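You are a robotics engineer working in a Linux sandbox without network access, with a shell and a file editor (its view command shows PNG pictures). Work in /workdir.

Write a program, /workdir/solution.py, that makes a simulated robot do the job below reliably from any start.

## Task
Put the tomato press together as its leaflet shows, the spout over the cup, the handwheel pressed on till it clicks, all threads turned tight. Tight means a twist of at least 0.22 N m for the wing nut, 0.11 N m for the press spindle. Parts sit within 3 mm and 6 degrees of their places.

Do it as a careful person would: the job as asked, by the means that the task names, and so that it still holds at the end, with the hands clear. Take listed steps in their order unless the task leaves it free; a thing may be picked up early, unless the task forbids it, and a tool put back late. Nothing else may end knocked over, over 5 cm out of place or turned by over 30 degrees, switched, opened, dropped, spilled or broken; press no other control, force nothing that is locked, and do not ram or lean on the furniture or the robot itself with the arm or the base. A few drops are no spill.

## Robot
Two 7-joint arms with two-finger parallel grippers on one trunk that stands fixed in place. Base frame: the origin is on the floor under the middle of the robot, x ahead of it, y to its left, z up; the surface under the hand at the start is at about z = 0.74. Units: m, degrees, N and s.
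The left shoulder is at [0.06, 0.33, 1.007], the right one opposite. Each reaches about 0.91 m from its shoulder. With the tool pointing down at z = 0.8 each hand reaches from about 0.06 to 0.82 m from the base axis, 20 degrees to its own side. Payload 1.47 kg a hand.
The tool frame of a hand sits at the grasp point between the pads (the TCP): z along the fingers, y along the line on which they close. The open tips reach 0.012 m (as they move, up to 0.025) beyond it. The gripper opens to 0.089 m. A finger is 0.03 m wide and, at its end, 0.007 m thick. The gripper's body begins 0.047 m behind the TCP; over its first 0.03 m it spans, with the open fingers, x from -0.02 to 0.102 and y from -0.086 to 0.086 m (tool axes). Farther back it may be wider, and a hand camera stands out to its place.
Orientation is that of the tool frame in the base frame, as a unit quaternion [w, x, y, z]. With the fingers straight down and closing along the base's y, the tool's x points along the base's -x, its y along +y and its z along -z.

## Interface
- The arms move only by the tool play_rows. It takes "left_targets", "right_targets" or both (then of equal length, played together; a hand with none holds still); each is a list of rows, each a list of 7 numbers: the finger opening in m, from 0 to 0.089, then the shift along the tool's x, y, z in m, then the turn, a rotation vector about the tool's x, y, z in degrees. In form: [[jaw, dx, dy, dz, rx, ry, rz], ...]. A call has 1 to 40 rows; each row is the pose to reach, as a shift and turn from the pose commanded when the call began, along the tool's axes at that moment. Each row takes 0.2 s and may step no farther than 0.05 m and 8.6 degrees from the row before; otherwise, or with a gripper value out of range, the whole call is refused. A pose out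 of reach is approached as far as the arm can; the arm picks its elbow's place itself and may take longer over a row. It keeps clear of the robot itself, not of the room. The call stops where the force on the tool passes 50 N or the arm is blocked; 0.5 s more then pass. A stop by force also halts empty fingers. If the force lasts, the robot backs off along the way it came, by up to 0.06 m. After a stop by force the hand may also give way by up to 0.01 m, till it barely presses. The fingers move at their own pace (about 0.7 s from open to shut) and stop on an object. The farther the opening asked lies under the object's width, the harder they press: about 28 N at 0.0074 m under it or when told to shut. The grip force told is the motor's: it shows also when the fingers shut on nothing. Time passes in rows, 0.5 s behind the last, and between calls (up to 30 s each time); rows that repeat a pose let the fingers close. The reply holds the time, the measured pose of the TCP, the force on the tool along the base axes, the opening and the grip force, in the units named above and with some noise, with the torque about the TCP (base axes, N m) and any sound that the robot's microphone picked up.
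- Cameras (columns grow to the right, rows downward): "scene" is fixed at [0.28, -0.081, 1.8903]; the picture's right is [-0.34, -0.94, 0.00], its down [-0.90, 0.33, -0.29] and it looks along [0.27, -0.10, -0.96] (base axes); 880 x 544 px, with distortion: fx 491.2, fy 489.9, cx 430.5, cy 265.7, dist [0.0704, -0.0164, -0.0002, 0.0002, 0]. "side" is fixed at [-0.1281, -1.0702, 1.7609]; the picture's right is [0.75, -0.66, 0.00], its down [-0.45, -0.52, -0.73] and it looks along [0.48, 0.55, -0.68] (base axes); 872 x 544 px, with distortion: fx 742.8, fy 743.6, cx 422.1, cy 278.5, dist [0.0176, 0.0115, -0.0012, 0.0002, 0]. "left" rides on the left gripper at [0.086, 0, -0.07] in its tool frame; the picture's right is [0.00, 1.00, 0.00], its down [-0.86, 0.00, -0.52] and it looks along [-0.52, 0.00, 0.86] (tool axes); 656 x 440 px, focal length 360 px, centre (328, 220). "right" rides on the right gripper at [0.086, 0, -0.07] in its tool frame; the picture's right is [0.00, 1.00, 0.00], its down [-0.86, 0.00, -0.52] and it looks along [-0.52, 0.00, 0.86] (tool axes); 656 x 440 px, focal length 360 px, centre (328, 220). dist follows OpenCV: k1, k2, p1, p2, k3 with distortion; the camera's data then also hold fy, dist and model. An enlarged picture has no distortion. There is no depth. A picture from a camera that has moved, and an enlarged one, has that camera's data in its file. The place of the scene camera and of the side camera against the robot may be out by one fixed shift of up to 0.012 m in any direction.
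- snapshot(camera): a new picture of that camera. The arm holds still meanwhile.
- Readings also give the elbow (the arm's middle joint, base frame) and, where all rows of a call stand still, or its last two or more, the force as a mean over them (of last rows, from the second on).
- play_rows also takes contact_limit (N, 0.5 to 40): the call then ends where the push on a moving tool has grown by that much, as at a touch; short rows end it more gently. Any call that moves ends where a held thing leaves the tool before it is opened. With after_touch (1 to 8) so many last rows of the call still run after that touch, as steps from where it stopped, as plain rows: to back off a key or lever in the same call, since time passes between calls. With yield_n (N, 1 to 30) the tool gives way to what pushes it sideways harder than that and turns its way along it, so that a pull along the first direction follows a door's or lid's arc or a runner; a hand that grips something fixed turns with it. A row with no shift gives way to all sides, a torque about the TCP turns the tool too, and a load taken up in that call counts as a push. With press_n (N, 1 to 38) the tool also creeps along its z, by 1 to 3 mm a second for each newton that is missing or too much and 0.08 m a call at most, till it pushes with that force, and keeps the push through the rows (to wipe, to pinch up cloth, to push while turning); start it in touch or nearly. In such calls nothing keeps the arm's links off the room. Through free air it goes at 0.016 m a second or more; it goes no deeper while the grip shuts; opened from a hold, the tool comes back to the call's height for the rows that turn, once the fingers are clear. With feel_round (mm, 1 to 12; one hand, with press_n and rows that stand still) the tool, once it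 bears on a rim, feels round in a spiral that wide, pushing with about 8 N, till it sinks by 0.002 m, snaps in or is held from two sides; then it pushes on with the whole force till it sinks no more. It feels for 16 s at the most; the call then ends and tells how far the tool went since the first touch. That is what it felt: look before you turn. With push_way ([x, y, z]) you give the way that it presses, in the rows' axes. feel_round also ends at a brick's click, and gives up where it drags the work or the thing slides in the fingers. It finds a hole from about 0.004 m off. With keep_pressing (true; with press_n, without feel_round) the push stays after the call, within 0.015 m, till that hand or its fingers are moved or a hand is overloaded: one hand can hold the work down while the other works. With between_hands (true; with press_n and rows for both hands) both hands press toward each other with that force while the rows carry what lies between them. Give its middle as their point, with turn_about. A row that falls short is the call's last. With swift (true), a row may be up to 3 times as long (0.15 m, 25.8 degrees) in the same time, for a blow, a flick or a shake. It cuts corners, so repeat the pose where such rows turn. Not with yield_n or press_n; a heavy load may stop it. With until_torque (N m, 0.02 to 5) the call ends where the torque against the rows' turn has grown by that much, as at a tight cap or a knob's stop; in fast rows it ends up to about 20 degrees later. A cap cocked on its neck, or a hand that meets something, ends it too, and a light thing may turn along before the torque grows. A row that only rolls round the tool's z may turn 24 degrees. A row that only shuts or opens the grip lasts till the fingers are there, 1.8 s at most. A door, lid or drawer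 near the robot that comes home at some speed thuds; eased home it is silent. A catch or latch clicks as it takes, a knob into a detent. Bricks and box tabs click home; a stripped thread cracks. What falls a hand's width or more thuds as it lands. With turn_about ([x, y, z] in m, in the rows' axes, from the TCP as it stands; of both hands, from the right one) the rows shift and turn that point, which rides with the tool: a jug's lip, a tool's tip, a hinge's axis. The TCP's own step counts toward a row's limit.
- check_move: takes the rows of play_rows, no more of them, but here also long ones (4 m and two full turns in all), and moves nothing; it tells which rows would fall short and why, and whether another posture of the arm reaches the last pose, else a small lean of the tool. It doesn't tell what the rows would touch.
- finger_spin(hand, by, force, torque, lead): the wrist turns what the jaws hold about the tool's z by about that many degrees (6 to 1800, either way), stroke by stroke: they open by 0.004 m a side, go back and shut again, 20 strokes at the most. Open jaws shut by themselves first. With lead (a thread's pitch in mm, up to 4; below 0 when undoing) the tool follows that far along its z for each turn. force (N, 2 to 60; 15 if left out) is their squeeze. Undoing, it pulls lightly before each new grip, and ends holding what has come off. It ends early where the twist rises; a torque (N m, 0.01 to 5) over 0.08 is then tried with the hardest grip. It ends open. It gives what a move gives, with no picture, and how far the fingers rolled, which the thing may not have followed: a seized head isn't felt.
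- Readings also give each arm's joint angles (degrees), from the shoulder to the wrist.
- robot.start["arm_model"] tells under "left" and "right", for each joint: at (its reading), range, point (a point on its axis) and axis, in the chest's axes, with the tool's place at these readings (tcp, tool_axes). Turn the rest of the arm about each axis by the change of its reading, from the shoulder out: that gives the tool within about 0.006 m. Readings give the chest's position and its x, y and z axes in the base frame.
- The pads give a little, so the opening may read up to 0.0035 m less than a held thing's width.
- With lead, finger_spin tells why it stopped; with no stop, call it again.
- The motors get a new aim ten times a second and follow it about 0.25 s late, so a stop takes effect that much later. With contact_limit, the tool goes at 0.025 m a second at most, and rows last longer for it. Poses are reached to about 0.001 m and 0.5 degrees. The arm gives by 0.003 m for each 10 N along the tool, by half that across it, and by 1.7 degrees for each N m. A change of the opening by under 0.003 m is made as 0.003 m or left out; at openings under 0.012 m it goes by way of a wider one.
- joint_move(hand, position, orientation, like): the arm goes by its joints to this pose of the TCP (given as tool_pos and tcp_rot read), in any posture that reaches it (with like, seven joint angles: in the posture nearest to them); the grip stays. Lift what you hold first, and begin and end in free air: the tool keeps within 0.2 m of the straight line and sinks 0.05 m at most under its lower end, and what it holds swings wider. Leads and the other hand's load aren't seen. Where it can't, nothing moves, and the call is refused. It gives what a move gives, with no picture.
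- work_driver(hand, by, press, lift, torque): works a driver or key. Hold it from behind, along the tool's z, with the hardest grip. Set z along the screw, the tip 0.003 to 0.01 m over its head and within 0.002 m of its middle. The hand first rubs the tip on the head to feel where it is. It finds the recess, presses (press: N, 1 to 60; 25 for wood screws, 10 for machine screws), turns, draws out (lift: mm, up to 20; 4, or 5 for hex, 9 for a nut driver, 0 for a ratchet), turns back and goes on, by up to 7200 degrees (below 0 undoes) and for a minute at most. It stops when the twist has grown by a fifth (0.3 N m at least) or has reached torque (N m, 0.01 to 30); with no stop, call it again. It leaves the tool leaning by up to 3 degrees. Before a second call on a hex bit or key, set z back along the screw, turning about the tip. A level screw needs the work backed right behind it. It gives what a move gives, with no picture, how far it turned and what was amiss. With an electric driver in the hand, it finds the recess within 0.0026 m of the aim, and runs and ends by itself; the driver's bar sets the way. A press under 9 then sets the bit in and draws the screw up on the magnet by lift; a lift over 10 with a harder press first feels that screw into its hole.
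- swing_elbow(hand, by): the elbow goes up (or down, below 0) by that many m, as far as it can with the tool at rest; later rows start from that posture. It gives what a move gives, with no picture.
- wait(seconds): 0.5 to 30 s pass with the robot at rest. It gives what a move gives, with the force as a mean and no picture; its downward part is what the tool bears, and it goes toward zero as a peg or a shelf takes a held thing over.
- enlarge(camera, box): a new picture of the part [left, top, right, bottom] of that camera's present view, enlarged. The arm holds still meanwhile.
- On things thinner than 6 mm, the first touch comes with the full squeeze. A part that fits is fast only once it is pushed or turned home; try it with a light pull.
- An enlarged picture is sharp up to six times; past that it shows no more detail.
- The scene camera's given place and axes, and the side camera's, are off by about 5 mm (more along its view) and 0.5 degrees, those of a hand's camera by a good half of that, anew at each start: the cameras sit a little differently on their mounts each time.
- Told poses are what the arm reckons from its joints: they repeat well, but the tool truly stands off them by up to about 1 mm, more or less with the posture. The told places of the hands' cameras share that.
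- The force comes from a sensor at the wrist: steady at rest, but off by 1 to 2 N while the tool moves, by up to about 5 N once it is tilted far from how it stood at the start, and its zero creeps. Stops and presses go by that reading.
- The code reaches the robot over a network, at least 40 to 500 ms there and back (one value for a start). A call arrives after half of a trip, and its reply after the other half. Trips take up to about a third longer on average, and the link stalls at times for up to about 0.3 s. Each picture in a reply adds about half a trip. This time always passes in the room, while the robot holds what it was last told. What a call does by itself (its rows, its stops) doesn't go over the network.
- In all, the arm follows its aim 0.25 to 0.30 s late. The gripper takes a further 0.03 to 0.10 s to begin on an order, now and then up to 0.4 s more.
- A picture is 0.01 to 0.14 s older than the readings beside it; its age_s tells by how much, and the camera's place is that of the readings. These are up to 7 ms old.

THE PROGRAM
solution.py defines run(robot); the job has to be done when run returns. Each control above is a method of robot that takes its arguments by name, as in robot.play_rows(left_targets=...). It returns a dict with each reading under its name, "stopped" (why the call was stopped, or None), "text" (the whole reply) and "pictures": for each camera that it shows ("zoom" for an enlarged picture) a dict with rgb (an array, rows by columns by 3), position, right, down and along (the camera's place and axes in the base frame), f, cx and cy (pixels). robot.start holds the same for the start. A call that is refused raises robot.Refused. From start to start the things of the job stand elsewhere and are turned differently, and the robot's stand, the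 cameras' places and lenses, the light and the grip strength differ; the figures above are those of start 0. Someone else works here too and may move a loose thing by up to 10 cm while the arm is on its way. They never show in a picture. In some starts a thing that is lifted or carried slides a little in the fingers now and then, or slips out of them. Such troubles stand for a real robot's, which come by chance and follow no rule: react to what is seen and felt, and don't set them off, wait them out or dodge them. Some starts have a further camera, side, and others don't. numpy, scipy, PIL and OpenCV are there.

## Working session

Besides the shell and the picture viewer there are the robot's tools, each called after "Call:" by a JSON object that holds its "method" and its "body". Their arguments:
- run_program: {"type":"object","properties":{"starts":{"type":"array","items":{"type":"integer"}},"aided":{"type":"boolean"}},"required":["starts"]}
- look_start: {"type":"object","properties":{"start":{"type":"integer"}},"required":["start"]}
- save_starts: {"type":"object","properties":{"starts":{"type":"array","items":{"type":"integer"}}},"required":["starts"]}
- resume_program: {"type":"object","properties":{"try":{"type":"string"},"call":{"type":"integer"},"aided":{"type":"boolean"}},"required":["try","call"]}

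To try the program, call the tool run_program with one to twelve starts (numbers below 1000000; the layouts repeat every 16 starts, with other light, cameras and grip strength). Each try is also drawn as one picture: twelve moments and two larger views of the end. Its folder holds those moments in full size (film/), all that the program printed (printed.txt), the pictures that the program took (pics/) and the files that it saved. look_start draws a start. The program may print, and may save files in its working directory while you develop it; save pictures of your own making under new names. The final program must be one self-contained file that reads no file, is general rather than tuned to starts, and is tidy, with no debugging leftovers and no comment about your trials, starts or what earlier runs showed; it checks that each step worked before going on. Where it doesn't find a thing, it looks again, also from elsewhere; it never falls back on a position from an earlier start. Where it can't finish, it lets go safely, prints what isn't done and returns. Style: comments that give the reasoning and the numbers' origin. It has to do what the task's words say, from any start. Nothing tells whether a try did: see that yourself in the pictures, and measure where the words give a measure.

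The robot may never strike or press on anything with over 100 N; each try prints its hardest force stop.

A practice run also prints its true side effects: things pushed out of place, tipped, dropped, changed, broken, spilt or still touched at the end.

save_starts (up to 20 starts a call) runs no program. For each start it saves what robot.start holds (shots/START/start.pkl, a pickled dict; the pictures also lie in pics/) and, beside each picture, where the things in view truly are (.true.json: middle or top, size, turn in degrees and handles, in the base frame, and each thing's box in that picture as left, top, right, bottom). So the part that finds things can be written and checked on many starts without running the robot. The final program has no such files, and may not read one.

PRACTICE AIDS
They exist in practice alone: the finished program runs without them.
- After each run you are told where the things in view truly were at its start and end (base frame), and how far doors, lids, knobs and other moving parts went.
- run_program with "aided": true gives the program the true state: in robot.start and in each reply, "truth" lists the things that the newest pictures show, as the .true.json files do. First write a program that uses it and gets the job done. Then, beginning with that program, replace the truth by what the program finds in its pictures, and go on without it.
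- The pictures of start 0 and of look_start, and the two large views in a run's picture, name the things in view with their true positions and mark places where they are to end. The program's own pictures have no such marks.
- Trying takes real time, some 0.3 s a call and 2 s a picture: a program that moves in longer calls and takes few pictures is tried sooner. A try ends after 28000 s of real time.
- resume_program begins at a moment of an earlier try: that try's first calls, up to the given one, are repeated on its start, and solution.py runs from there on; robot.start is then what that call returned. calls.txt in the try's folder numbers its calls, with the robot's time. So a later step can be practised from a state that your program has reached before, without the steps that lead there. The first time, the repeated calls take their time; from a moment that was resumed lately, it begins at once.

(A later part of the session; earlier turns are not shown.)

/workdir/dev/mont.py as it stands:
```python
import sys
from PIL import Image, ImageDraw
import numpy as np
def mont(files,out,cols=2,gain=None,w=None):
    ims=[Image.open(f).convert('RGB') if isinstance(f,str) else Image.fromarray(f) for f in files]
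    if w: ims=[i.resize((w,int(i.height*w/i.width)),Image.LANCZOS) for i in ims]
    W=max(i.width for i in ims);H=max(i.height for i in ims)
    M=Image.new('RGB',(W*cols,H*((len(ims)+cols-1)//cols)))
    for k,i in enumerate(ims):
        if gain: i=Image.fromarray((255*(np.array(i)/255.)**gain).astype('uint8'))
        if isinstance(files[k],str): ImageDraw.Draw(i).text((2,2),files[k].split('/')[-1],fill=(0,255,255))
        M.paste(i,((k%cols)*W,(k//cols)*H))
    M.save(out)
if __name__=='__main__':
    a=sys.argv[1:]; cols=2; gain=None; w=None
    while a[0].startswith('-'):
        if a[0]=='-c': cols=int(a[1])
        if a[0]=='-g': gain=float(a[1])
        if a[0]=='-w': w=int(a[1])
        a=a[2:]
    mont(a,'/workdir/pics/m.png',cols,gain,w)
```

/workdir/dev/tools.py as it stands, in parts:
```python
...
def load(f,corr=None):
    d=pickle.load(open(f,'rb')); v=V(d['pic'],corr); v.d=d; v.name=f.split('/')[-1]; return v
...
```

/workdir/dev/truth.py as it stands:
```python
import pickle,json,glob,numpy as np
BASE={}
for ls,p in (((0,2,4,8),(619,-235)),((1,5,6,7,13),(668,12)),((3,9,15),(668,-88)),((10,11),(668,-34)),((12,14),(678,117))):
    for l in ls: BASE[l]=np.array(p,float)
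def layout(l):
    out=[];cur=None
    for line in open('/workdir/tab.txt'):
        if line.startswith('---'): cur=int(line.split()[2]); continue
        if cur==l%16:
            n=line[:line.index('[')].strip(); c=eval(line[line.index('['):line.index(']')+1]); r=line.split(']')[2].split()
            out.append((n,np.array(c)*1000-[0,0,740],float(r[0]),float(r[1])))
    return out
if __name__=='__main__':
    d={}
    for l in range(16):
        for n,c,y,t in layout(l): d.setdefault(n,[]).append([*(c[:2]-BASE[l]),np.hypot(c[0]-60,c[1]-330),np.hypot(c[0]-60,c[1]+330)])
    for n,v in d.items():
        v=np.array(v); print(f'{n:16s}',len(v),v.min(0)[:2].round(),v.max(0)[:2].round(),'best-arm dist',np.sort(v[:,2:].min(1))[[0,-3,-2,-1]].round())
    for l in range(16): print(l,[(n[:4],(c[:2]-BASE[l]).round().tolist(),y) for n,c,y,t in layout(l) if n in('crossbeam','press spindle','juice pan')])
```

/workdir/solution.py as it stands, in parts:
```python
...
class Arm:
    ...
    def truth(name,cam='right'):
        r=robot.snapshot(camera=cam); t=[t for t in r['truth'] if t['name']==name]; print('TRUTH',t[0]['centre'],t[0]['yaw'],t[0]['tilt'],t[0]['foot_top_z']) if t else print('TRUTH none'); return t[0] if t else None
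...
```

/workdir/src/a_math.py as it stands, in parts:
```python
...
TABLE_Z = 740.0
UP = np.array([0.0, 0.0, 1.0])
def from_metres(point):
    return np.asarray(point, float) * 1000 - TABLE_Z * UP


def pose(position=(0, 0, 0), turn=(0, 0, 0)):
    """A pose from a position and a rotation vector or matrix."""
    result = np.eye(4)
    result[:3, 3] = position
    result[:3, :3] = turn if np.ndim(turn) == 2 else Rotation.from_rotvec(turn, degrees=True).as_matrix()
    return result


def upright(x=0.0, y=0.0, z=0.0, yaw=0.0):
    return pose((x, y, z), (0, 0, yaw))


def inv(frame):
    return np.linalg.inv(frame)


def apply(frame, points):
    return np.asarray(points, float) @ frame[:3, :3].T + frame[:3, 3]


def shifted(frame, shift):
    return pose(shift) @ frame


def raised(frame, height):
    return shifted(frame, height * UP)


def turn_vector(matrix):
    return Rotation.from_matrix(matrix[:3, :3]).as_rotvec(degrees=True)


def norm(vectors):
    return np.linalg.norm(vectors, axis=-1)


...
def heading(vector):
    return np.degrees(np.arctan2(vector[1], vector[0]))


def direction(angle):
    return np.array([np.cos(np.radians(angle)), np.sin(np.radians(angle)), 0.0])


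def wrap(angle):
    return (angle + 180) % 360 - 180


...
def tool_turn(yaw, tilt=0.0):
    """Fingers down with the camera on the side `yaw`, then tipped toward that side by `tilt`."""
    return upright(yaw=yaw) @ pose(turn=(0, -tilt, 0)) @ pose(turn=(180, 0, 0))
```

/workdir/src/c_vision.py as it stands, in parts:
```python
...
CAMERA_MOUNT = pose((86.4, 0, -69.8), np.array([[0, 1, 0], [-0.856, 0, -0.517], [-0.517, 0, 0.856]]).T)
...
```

```bash
cd /workdir && ls runs/006_start0/*.png | xargs -n1 basename | tr '\n' ' '; python3 dev/mont.py -c 3 -w 656 -g 0.7 runs/006_start0/grip_*.png; grep -n -B1 -A3 grip_ dev/e4.py | cut -c1-220
```

```text
beam0.png beam1.png beam_s0.03.png beam_s0.06.png beam_s0.09.png film.png grip_a.png grip_b.png grip_c.png grip_d.png pan0.png pan1.png pan2.png pan3.png pan_s.png pan_s2.png push0.png push1.png 17-    L.move(R=Rz(-90)@Ry(-110)@Rz(180)@DOWN,hold=3)
18:    L.snap('grip_a',[164,50,492,270]); R.move(R=Rz(90)@DOWN,hold=3); L.snap('grip_b',[164,50,492,270]); R.move(jaw=0.02,hold=5); L.snap('grip_c',[164,50,492,270]); 
19:    L.snap('grip_d')
20-    R.move(R=Rz(180)@DOWN,jaw=0.0)
21-    L.move([0.40,0.2,1.12],Rz(-90)@Ry(-30)@Rz(180)@DOWN)
22-    jmove(L,[0.30,0.40,1.12],Rz(180)@DOWN)
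```

View /workdir/pics/m.png

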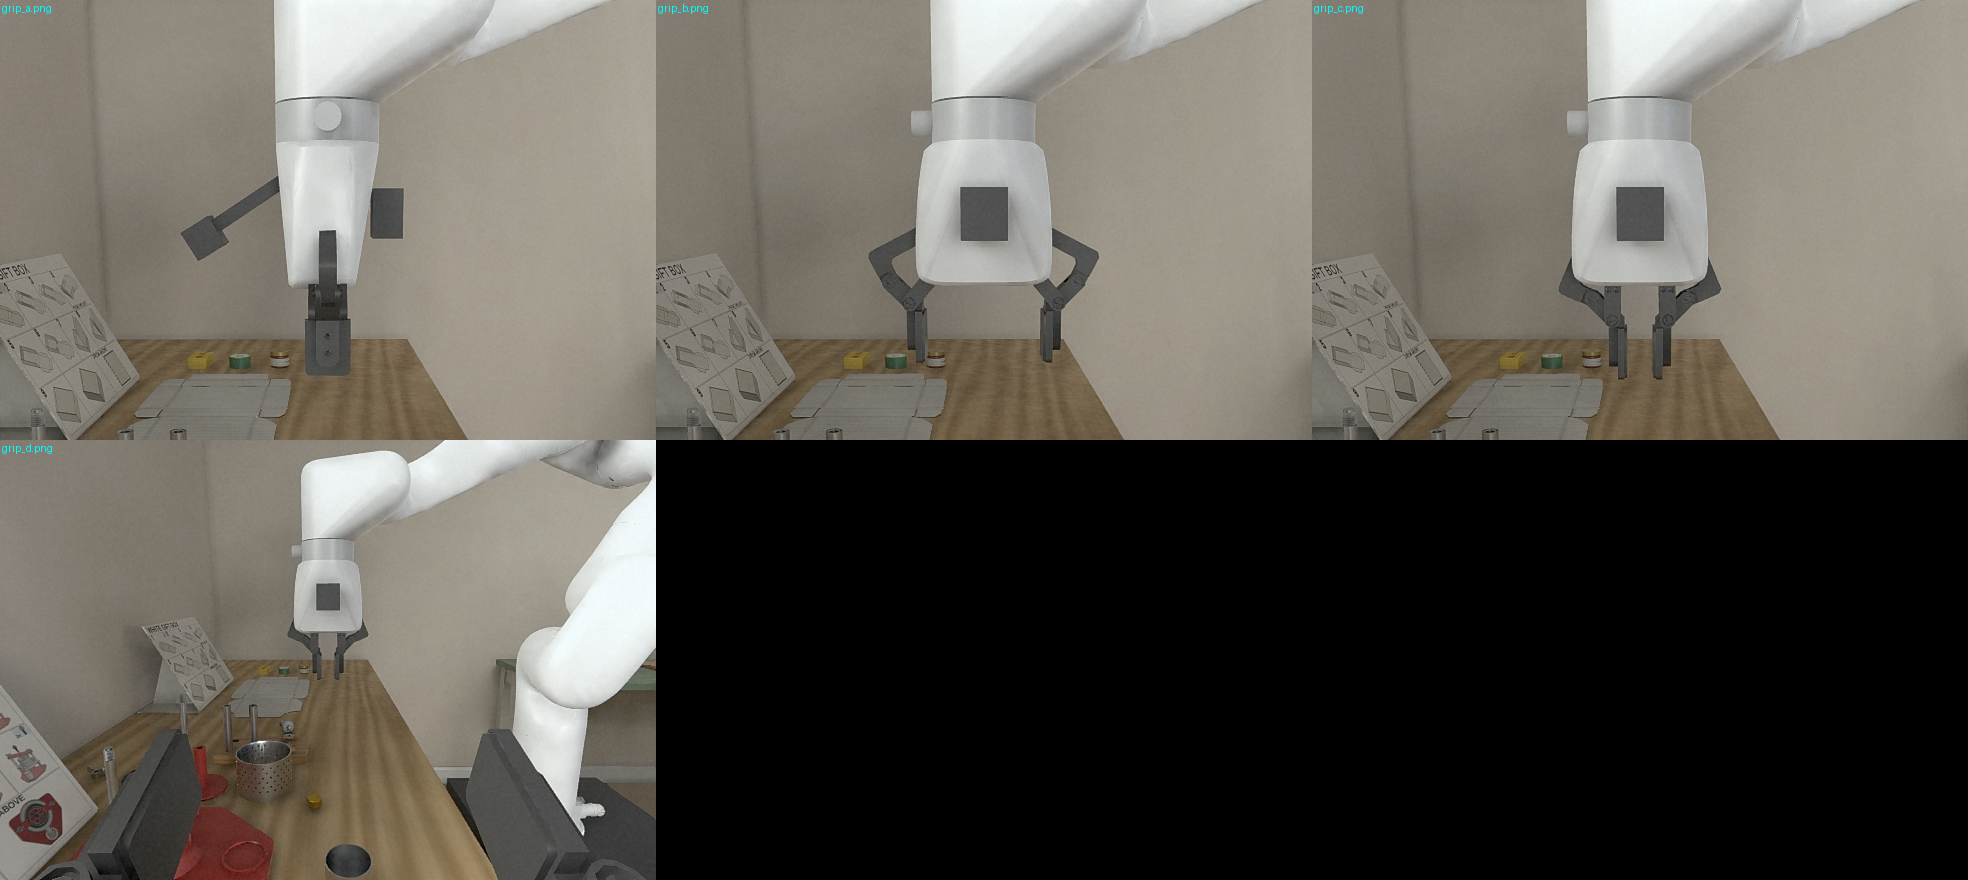

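```bash
cd /workdir && cat > src/b_arm.py <<'E'
# ---------------------------------------------------------------------------------------------
# The arm. Link lengths and joint ranges are those of robot.start["arm_model"]; the left arm's
# readings count the odd joints the other way round.
# ---------------------------------------------------------------------------------------------
SHOULDERS = {'left': np.array([60.0, 330, 267]), 'right': np.array([60.0, -330, 267])}
JOINT_SIGNS = {'left': np.array([-1, 1, -1, 1, -1, 1, -1]), 'right': np.ones(7)}
JOINT_LOW = np.array([-173, -114, -173, -1, -173, -93, -173])
JOINT_HIGH = np.array([173, 116, 173, 179, 173, 176, 173])
UPPER_ARM, FOREARM = np.array([52.5, 0, 293]), np.array([-77.5, 0, 342.5])
WRIST_TO_TCP = np.array([-76, 0, 246.8])
TOOL_FLIP = np.diag([-1.0, -1, 1])


def about(axis, radians):
    radians = np.asarray(radians)
    return Rotation.from_rotvec(radians[..., None] * np.eye(3)['xyz'.index(axis)]).as_matrix()


def forward(side, joints):
    """The tool's pose, the elbow and the wrist for these joint readings."""
    q = np.radians(joints * JOINT_SIGNS[side])
    upper = about('z', q[0]) @ about('y', q[1]) @ about('z', q[2])
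    lower = upper @ about('y', q[3])
    last = lower @ about('z', q[4]) @ about('y', q[5])
    elbow = SHOULDERS[side] + upper @ UPPER_ARM
    wrist = elbow + lower @ FOREARM
    return pose(wrist + last @ WRIST_TO_TCP, last @ about('z', q[6]) @ TOOL_FLIP), elbow, wrist


def reach_left(side, tool):
    """By how much the arm could stretch farther at this pose. The wrist can circle the tool's axis."""
    span = tool[:3, 3] - WRIST_TO_TCP[2] * tool[:3, 2] - SHOULDERS[side]
    axial = span @ tool[:3, 2]
    radial = norm(span - axial * tool[:3, 2]) + WRIST_TO_TCP[0]
    return norm(UPPER_ARM) + norm(FOREARM) - np.hypot(axial, radial)


def posture(side, tool):
    """Joint readings for the pose with the elbow as nearly on top as may be, or None.

    For each value of the last joint the wrist's place is known, and the rest follows in closed form."""
    q7 = np.radians(np.arange(-172, 173, 2.0))
    last = tool[:3, :3] @ TOOL_FLIP @ about('z', -q7)
    span = tool[:3, 3] - last @ WRIST_TO_TCP - SHOULDERS[side]
    bend = (norm(span) ** 2 - norm(UPPER_ARM) ** 2 - norm(FOREARM) ** 2) / (2 * norm(UPPER_ARM) * norm(FOREARM))
    q4 = np.arccos(np.clip(bend, -1, 1)) + np.arctan2(*UPPER_ARM[::2]) - np.arctan2(*FOREARM[::2])
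    in_lower, in_last = about('y', -q4) @ UPPER_ARM + FOREARM, np.einsum('nji,nj->ni', last, span)
    sine = -in_last[:, 1] / in_lower[:, 0]
    q5 = np.arcsin(np.clip(sine, -1, 1))
    q6 = np.arctan2(in_lower[:, 0] * np.cos(q5), in_lower[:, 2]) - np.arctan2(in_last[:, 0], in_last[:, 2])
    upper = last @ about('y', -q6) @ about('z', -q5) @ about('y', -q4)
    options = []
    for sign in (1, -1):
        q1 = np.arctan2(sign * upper[:, 1, 2], sign * upper[:, 0, 2])
        q2 = sign * np.arccos(np.clip(upper[:, 2, 2], -1, 1))
        q3 = np.arctan2(sign * upper[:, 2, 1], -sign * upper[:, 2, 0])
        joints = wrap(np.degrees(np.stack([q1, q2, q3, q4, q5, q6, q7], 1))) * JOINT_SIGNS[side]
        options.extend(joints[(bend < 1) & (abs(sine) < 1) & ((joints > JOINT_LOW) & (joints < JOINT_HIGH)).all(1)])
    if not options:
        return None
    options = np.array(options)
    twist = ((options[:, [0, 2, 4]] / (120, 60, 60)) ** 2).sum(1) + (np.maximum(abs(options[:, 6]) - 140, 0) / 30) ** 2
    return options[twist.argmin()] if twist.min() < 4 else None


def tip_length(opening):
    """How far the finger tips stand beyond the TCP: 12 mm when open, swinging out on 55 mm links."""
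    return np.sqrt(55 ** 2 - (opening / 2 - 9) ** 2) - 30.04


E
cat > dev/e9.py <<'E'
import pickle,sys,time
class H:
    def __init__(s,robot,side): s.robot=robot; s.side=side; s.read(robot.start); s.jaw=89
    def read(s,r):
        w,x,y,z=r[s.side+'_tcp_rot']; s.pose=pose(from_metres(r[s.side+'_tool_pos']),Rotation.from_quat([x,y,z,w]).as_matrix()); s.opening=r[s.side+'_width']*1000; s.r=r
    def move(s,T,hold=0,**kw):
        D=inv(s.pose)@T; d=D[:3,3]; w=turn_vector(D); n=int(max(1,np.ceil(max(norm(d)/45,norm(w)/8))))
        rows=[[s.jaw/1000,*map(float,d*k/n/1000),*map(float,w*k/n)] for k in range(1,n+1)]; rows+=rows[-1:]*hold
        s.read(s.robot.play_rows(**{s.side+'_targets':rows},**kw))
    def jm(s,T):
        q=posture(s.side,T)
        if q is None: print('no posture',s.side,T[:3,3]); return False
        x,y,z,w=Rotation.from_matrix(T[:3,:3]).as_quat(); t0=s.r['t']
        try: s.read(s.robot.joint_move(hand=s.side,position=[float(v) for v in (T[:3,3]+TABLE_Z*UP)/1000],orientation=[float(v) for v in (w,x,y,z)],like=[float(v) for v in q]))
        except s.robot.Refused as e: print('refused',s.side,T[:3,3],e); return False
        print('jm',s.side,round(s.r['t']-t0,1),(s.pose[:3,3]-T[:3,3]).round(1),q.round(),s.r['stopped']); return True
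    def shot(s,tag,box=None):
        r=s.robot.snapshot(camera=s.side) if box is None else s.robot.enlarge(camera=s.side,box=box)
        p=dict(r['pictures'][s.side if box is None else 'zoom']); p['rgb']=cv2.imencode('.png',p['rgb'])[1]
        DATA.append(dict(tag=tag,side=s.side,pic=p,opening=s.opening,pose=s.pose))
        for t in r.get('truth',[]): TRUTH[(t['name'],round(t['centre'][0],2),round(t['centre'][1],2))]=t
DATA=[];TRUTH={}
TILES=[[x,y,x+328,y+220] for y in (0,220) for x in (0,328)]
def aim(target,dist,turn):
    return shifted(turn,np.array(target,float)-apply(turn@CAMERA_MOUNT,(0,0,dist)))
def run(robot):
    sys.stdout=open('log.txt','w'); sys.path.insert(0,'/workdir/dev'); import truth,os
    B=truth.BASE[int(os.getcwd().split('start')[-1])%16]
    hs=[H(robot,'left'),H(robot,'right')]
    park={h.side:shifted(tool_turn(sg*50),(250,sg*560,360)) for h,sg in zip(hs,(1,-1))}
    for h in hs:
        h.jaw=0; h.move(raised(h.pose,max(0,340-h.pose[2,3])))
    for h in hs: h.jm(park[h.side])
    for h,sg in zip(hs,(1,-1)):
        bear=heading(np.r_[B,0]-SHOULDERS[h.side])
        # calibration: tool yaw and tilt vary
        for i,(yaw,tilt,tdir) in enumerate(((0,0,0),(-80,25,0),(0,50,0),(80,25,0),(-40,40,30),(40,40,-30))):
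            turn=upright(yaw=bear+tdir)@pose(turn=(0,-tilt,0))@upright(yaw=yaw-tdir)@pose(turn=(180,0,0))
            for extra in (0,5,10,15,20,25,30,35,40):
                T=aim((B[0]-20,B[1],100),340,upright(yaw=bear)@pose(turn=(0,-extra,0))@upright(yaw=-bear)@turn)
                if reach_left(h.side,T)>10: break
            print('cal',i,extra,T[:3,3].round())
            if T[2,3]<260: T=aim((B[0]-20,B[1],100),340+(260-T[2,3])*1.3,pose(turn=T[:3,:3]))
            if h.jm(T): robot.wait(seconds=0.5); h.shot(f'cal{i}'); h.shot(f'calz{i}',[128,86,528,354])
        for i,(dx,dy) in enumerate(((-170,110),(130,110),(130,380),(-170,380))):
            c=np.array([B[0]+dx,B[1]+sg*dy,450]); turn=tool_turn(0,31)
            T=aim(c,0,turn)
            while reach_left(h.side,T)<10: T=shifted(T,-10*direction(heading(T[:3,3]-SHOULDERS[h.side])))
            if h.jm(T):
                robot.wait(seconds=0.5); h.shot(f'sn{i}')
                for k,b in enumerate(TILES): h.shot(f'sv{i}{k}',b)
        h.jm(park[h.side])
    r=robot.snapshot(camera='scene')
    pickle.dump(dict(data=DATA,truth=list(TRUTH.values())),open('data.pkl','wb'))
    sys.stdout.close(); sys.stdout=sys.__stdout__
E
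cat src/a_math.py src/b_arm.py src/c_vision.py dev/e9.py > solution.py; df -h /workdir | tail -1; du -sh runs
```

```text
/dev/vda        252G  1.9G   80G   3% /
368M	runs
```

Call:
{"method": "run_program", "body": {"starts": [12], "aided": true}}

```text
start 12: the program ran to its end; ended at 85 s after 111 calls; force stops 0; side effects: none; picture: runs/009_start12/film.png
truly, at the start (base frame, m): juice cup middle [0.448, 0.254, 0.77], turned -74.0 degrees; seed sieve middle [0.493, 0.364, 0.75], turned -4.0 degrees; juice pan middle [0.71, 0.369, 0.751], turned -89.0 degrees; drain tray middle [0.524, 0.546, 0.749], turned -16.0 degrees; press basket middle [0.57, -0.085, 0.776], turned -90.0 degrees; pressing plate middle [0.707, -0.083, 0.781], turned -85.0 degrees; thrust pad middle [0.572, -0.294, 0.751], turned -58.0 degrees; spacer tube middle [0.622, -0.219, 0.814], turned -113.0 degrees; washer middle [0.557, -0.192, 0.772], turned -113.0 degrees; spacer tube middle [0.674, -0.242, 0.814], turned -113.0 degrees; washer middle [0.536, -0.241, 0.772], turned -113.0 degrees; crossbeam middle [0.794, 0.055, 0.748], turned -90.0 degrees; wing nut middle [0.758, -0.227, 0.751], turned 151.0 degrees; wing nut middle [0.794, -0.302, 0.751], turned 145.0 degrees; press spindle middle [0.475, -0.009, 0.753], turned 37.0 degrees; handwheel middle [0.86, -0.182, 0.754], turned -169.0 degrees
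truly, at the end (base frame, m): juice cup middle [0.448, 0.254, 0.77], turned -74.0 degrees; seed sieve middle [0.493, 0.364, 0.75], turned -4.0 degrees; juice pan middle [0.71, 0.369, 0.751], turned -89.0 degrees; drain tray middle [0.524, 0.546, 0.749], turned -16.0 degrees; press basket middle [0.57, -0.085, 0.776], turned -90.0 degrees; pressing plate middle [0.707, -0.083, 0.781], turned -85.0 degrees; thrust pad middle [0.572, -0.294, 0.751], turned -58.0 degrees; spacer tube middle [0.622, -0.219, 0.814], turned -113.0 degrees; washer middle [0.557, -0.192, 0.772], turned -113.0 degrees; spacer tube middle [0.674, -0.242, 0.814], turned -113.0 degrees; washer middle [0.536, -0.241, 0.772], turned -113.0 degrees; crossbeam middle [0.794, 0.055, 0.748], turned -90.0 degrees; wing nut middle [0.758, -0.227, 0.751], turned 151.0 degrees; wing nut middle [0.794, -0.302, 0.751], turned 145.0 degrees; press spindle middle [0.475, -0.009, 0.753], turned 37.0 degrees; handwheel middle [0.86, -0.182, 0.754], turned -169.0 degrees
```

```bash
cd /workdir; cat runs/009_start12/log.txt | cut -c1-120; du -sh runs/009_start12; cat > dev/ds.py <<'E'
import sys,glob,pickle,time,os
sys.path.insert(0,'/workdir/dev')
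from mont import mont
import truth as TR
import numpy as np
np.set_printoptions(precision=2,suppress=True,linewidth=200)
def source(*names):
    return ''.join(open(f'/workdir/src/{f}.py').read() for f in names)
def dataset(path,keep=lambda t:True):
    import cv2
    d=pickle.load(open(path,'rb')); out=[]
    for e in d['data']:
        if keep(e['tag']): e['pic']['rgb']=cv2.imdecode(e['pic']['rgb'],1); out.append(e)
    return out
E
python3 -c "
import sys; sys.path.insert(0,'dev')
from ds import *
D=dataset('runs/009_start12/data.pkl',lambda t:t[:4]=='calz' or t[:2]=='sn'); mont([e['pic']['rgb'] for e in D],'pics/m.png',5,0.8,400)"
```

```text
jm left 5.2 [-0.1  0.2 -0.4] [-36. -35. -10. 126.  -6.  89.   6.] None
jm right 7.1 [ 0.1 -0.2 -0.2] [-36. -35. -10. 126.  -6.  89.   6.] None
cal 0 15 [685. 108. 337.]
jm left 5.4 [-0.1 -1.  -0.6] [16. 27.  5. 68. -3. 71.  2.] None
cal 1 0 [554.  60. 307.]
jm left 3.4 [-0.2 -0.3  0.5] [ -7.  -2.  36. 114.  -5.  43. -66.] None
cal 2 0 [552. 154. 311.]
jm left 3.4 [-0.6  0.4 -0.1] [ 16. -16.   4. 145.   1.   2.  -0.] None
cal 3 0 [612. 226. 307.]
jm left 3.3 [-0.1  0.6  0.2] [-18.  -2.  28. 115.   7.  43.  66.] None
cal 4 0 [557.  12. 289.]
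jm left 3.2 [-0.1 -0.7 -0.1] [ 33.   6.   9. 111. -46.  46.  10.] None
cal 5 0 [643. 262. 289.]
jm left 3.8 [ 0.3  0.3 -0. ] [ -9.   5.   7. 113.  44.  44.  -8.] None
jm left 3.0 [-0.7 -0.3  0.3] [  7. -34.   9. 139.  -4.  44.  18.] None
jm left 4.4 [-0.8 -1.2  1. ] [10. 26. -1. 75. -6. 49. 12.] None
jm left 3.0 [-0.9 -0.2  1. ] [-18.  30.   4.  69.   7.  51. -18.] None
jm left 4.4 [ 0.5 -0.4  0.8] [-12. -29. -13. 135.   9.  45. -30.] None
jm left 3.2 [0.3 0.2 0.3] [-36. -35. -10. 126.  -6.  89.   6.] None
cal 0 25 [648. 110. 338.]
jm right 40.2 [ 0.6 -1.3  0.8] [35. 36.  3. 58. -2. 62.  2.] None
cal 1 0 [645.  -1. 307.]
jm right 4.2 [ 0.1 -0.   0.1] [24. 20.  5. 87.  2. 48. 72.] None
cal 2 0 [567.  51. 311.]
jm right 3.3 [0.1 0.4 0.6] [ 32.   5.   4. 122.  -8.   3.   8.] None
cal 3 0 [542. 142. 307.]
jm right 3.5 [ 0.2  0.6 -0.5] [ 40.  21.   6.  86.  -8.  49. -66.] None
cal 4 0 [686. -26. 289.]
jm right 3.4 [ 0.6  0.1 -0.5] [ 5. 25. 18. 88. 30. 43.  6.] None
cal 5 0 [531. 188. 289.]
jm right 3.5 [-0.4  0.   0.7] [ 62.  26. -10.  85. -35.  47.  -2.] None
jm right 3.2 [-0.3 -0.6 -0.6] [ 27.  -7.  19. 114. -25.  53.  58.] None
jm right 3.7 [ 0.2  0.3 -0.1] [ 32.  41.  -6.  51. -12.  62.  32.] None
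jm right 2.9 [ 0.1 -1.   0.1] [ 7. 25. -1. 77. -4. 48.  8.] None
jm right 3.8 [-0.2 -0.1  0.4] [  5. -35.   6. 141.  -3.  44.  12.] None
jm right 3.2 [-0.6  0.1 -0.2] [-36. -35. -10. 126.  -6.  89.   6.] None
56M	runs/009_start12
```

View /workdir/pics/m.png

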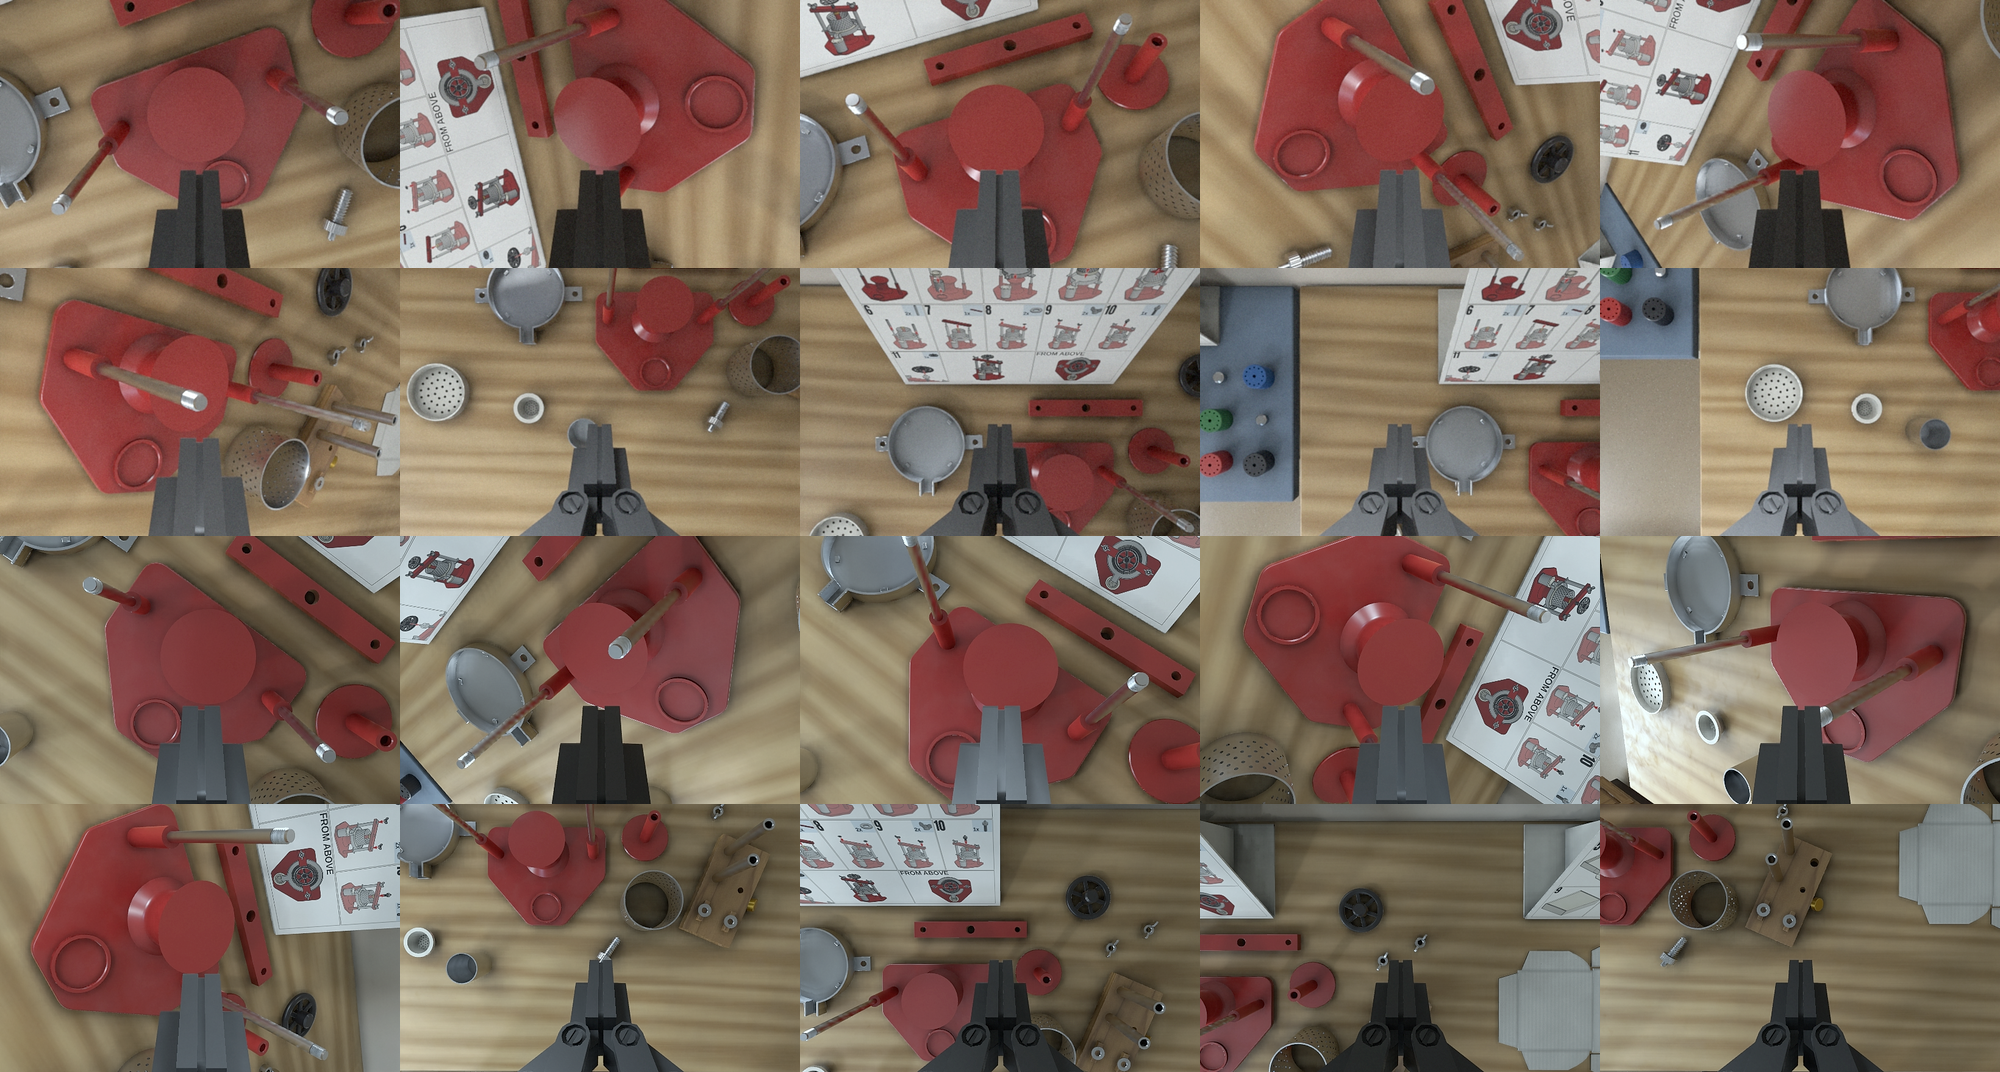

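```bash
cd /workdir && grep -E "thrust pad|wing nut|spacer|washer|cup|sieve" tab.txt | awk '{t=$(NF-2); if (t!=0) print}'; grep "thrust pad" tab.txt | cut -c1-100; python3 -c "
import sys; sys.path.insert(0,'dev')
from ds import *
import cv2
D=[e for e in dataset('runs/009_start12/data.pkl',lambda t:t in('sv30','sv01','sv13')) if e['side']=='right']
mont([e['pic']['rgb'] for e in D],'pics/m.png',3,0.7)"
```

```text
   thrust pad [0.572, -0.294, 0.751] [0.026, 0.026, 0.018] -58.0 49 [0.731, 0.771]
   thrust pad [0.423, -0.369, 0.749] [0.026, 0.026, 0.018] -40.0 0 [0.74, 0.758]
   thrust pad [0.712, -0.423, 0.749] [0.026, 0.026, 0.018] -118.0 0 [0.74, 0.758]
   thrust pad [0.407, -0.506, 0.749] [0.026, 0.026, 0.018] 10.0 0 [0.74, 0.758]
   thrust pad [0.608, -0.351, 0.749] [0.026, 0.026, 0.018] 37.0 0 [0.74, 0.758]
   thrust pad [0.547, -0.448, 0.749] [0.026, 0.026, 0.018] 166.0 0 [0.74, 0.758]
   thrust pad [0.695, -0.453, 0.749] [0.026, 0.026, 0.018] 27.0 0 [0.74, 0.758]
   thrust pad [0.676, -0.445, 0.749] [0.026, 0.026, 0.018] 161.0 0 [0.74, 0.758]
   thrust pad [0.724, -0.454, 0.749] [0.026, 0.026, 0.018] -57.0 0 [0.74, 0.758]
   thrust pad [0.617, -0.705, 0.749] [0.026, 0.026, 0.018] 57.0 0 [0.74, 0.758]
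   thrust pad [0.479, -0.296, 0.749] [0.026, 0.026, 0.018] -12.0 0 [0.74, 0.758]
   thrust pad [0.457, -0.14, 0.749] [0.026, 0.026, 0.018] 21.0 0 [0.74, 0.758]
   thrust pad [0.462, -0.33, 0.749] [0.026, 0.026, 0.018] -109.0 0 [0.74, 0.758]
   thrust pad [0.572, -0.294, 0.751] [0.026, 0.026, 0.018] -58.0 49 [0.731, 0.771]
   thrust pad [0.814, -0.267, 0.749] [0.026, 0.026, 0.018] -107.0 0 [0.74, 0.758]
   thrust pad [0.482, -0.106, 0.749] [0.026, 0.026, 0.018] 104.0 0 [0.74, 0.758]
   thrust pad [0.742, -0.459, 0.749] [0.026, 0.026, 0.018] 67.0 0 [0.74, 0.758]
```

View /workdir/pics/m.png

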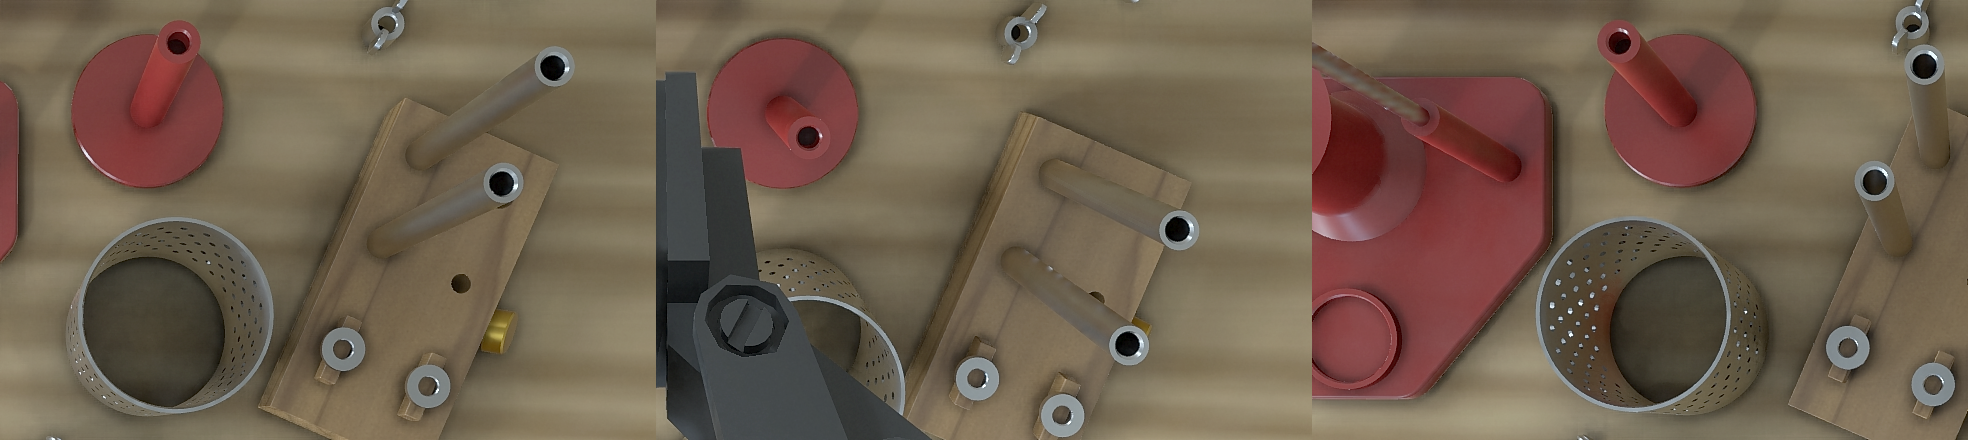

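```bash
cd /workdir && python3 - <<'E'
s=open('dev/e9.py').read()
s=s.replace("h.jaw=0; h.move(raised","h.jaw=89; h.move(raised")
s=s.replace("h.shot(f'cal{i}'); ","").replace("robot.wait(seconds=0.5); h.shot(f'sn{i}')","pass").replace("robot.wait(seconds=0.5); h.shot(f'calz","h.shot(f'calz")
s=s.replace("((-170,110),(130,110),(130,380),(-170,380))","((-190,120),(110,120),(110,380),(-190,380))")
s=s.replace("""        for i,(dx,dy) in enumerate""","""        rod=np.array([B[0],B[1]+sg*94,213.5])
        if reach_left(h.side,shifted(tool_turn(0),rod+60*UP))>3:
            for i,yaw in enumerate((-110,-20,70,140)):
                if h.jm(shifted(tool_turn(bear+yaw),rod+60*UP)): h.move(h.pose,3); h.shot(f'rod{i}',[228,186,428,320])
        T=shifted(tool_turn(0),(B[0]-25,B[1],290))
        if reach_left(h.side,T)>1 and h.jm(T):
            h.jaw=0; h.move(raised(T,-178),3); h.move(raised(T,-192),contact_limit=1.5); print('TOUCH',h.side,h.pose[2,3]-tip_length(0),h.r[h.side+'_ft_force'],h.r['stopped']); h.move(T); h.jaw=89; h.move(T,3)
        for i,(dx,dy) in enumerate""")
open('dev/e9.py','w').write(s)
E
cat src/a_math.py src/b_arm.py src/c_vision.py dev/e9.py > solution.py
```

```text
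(no output)
```

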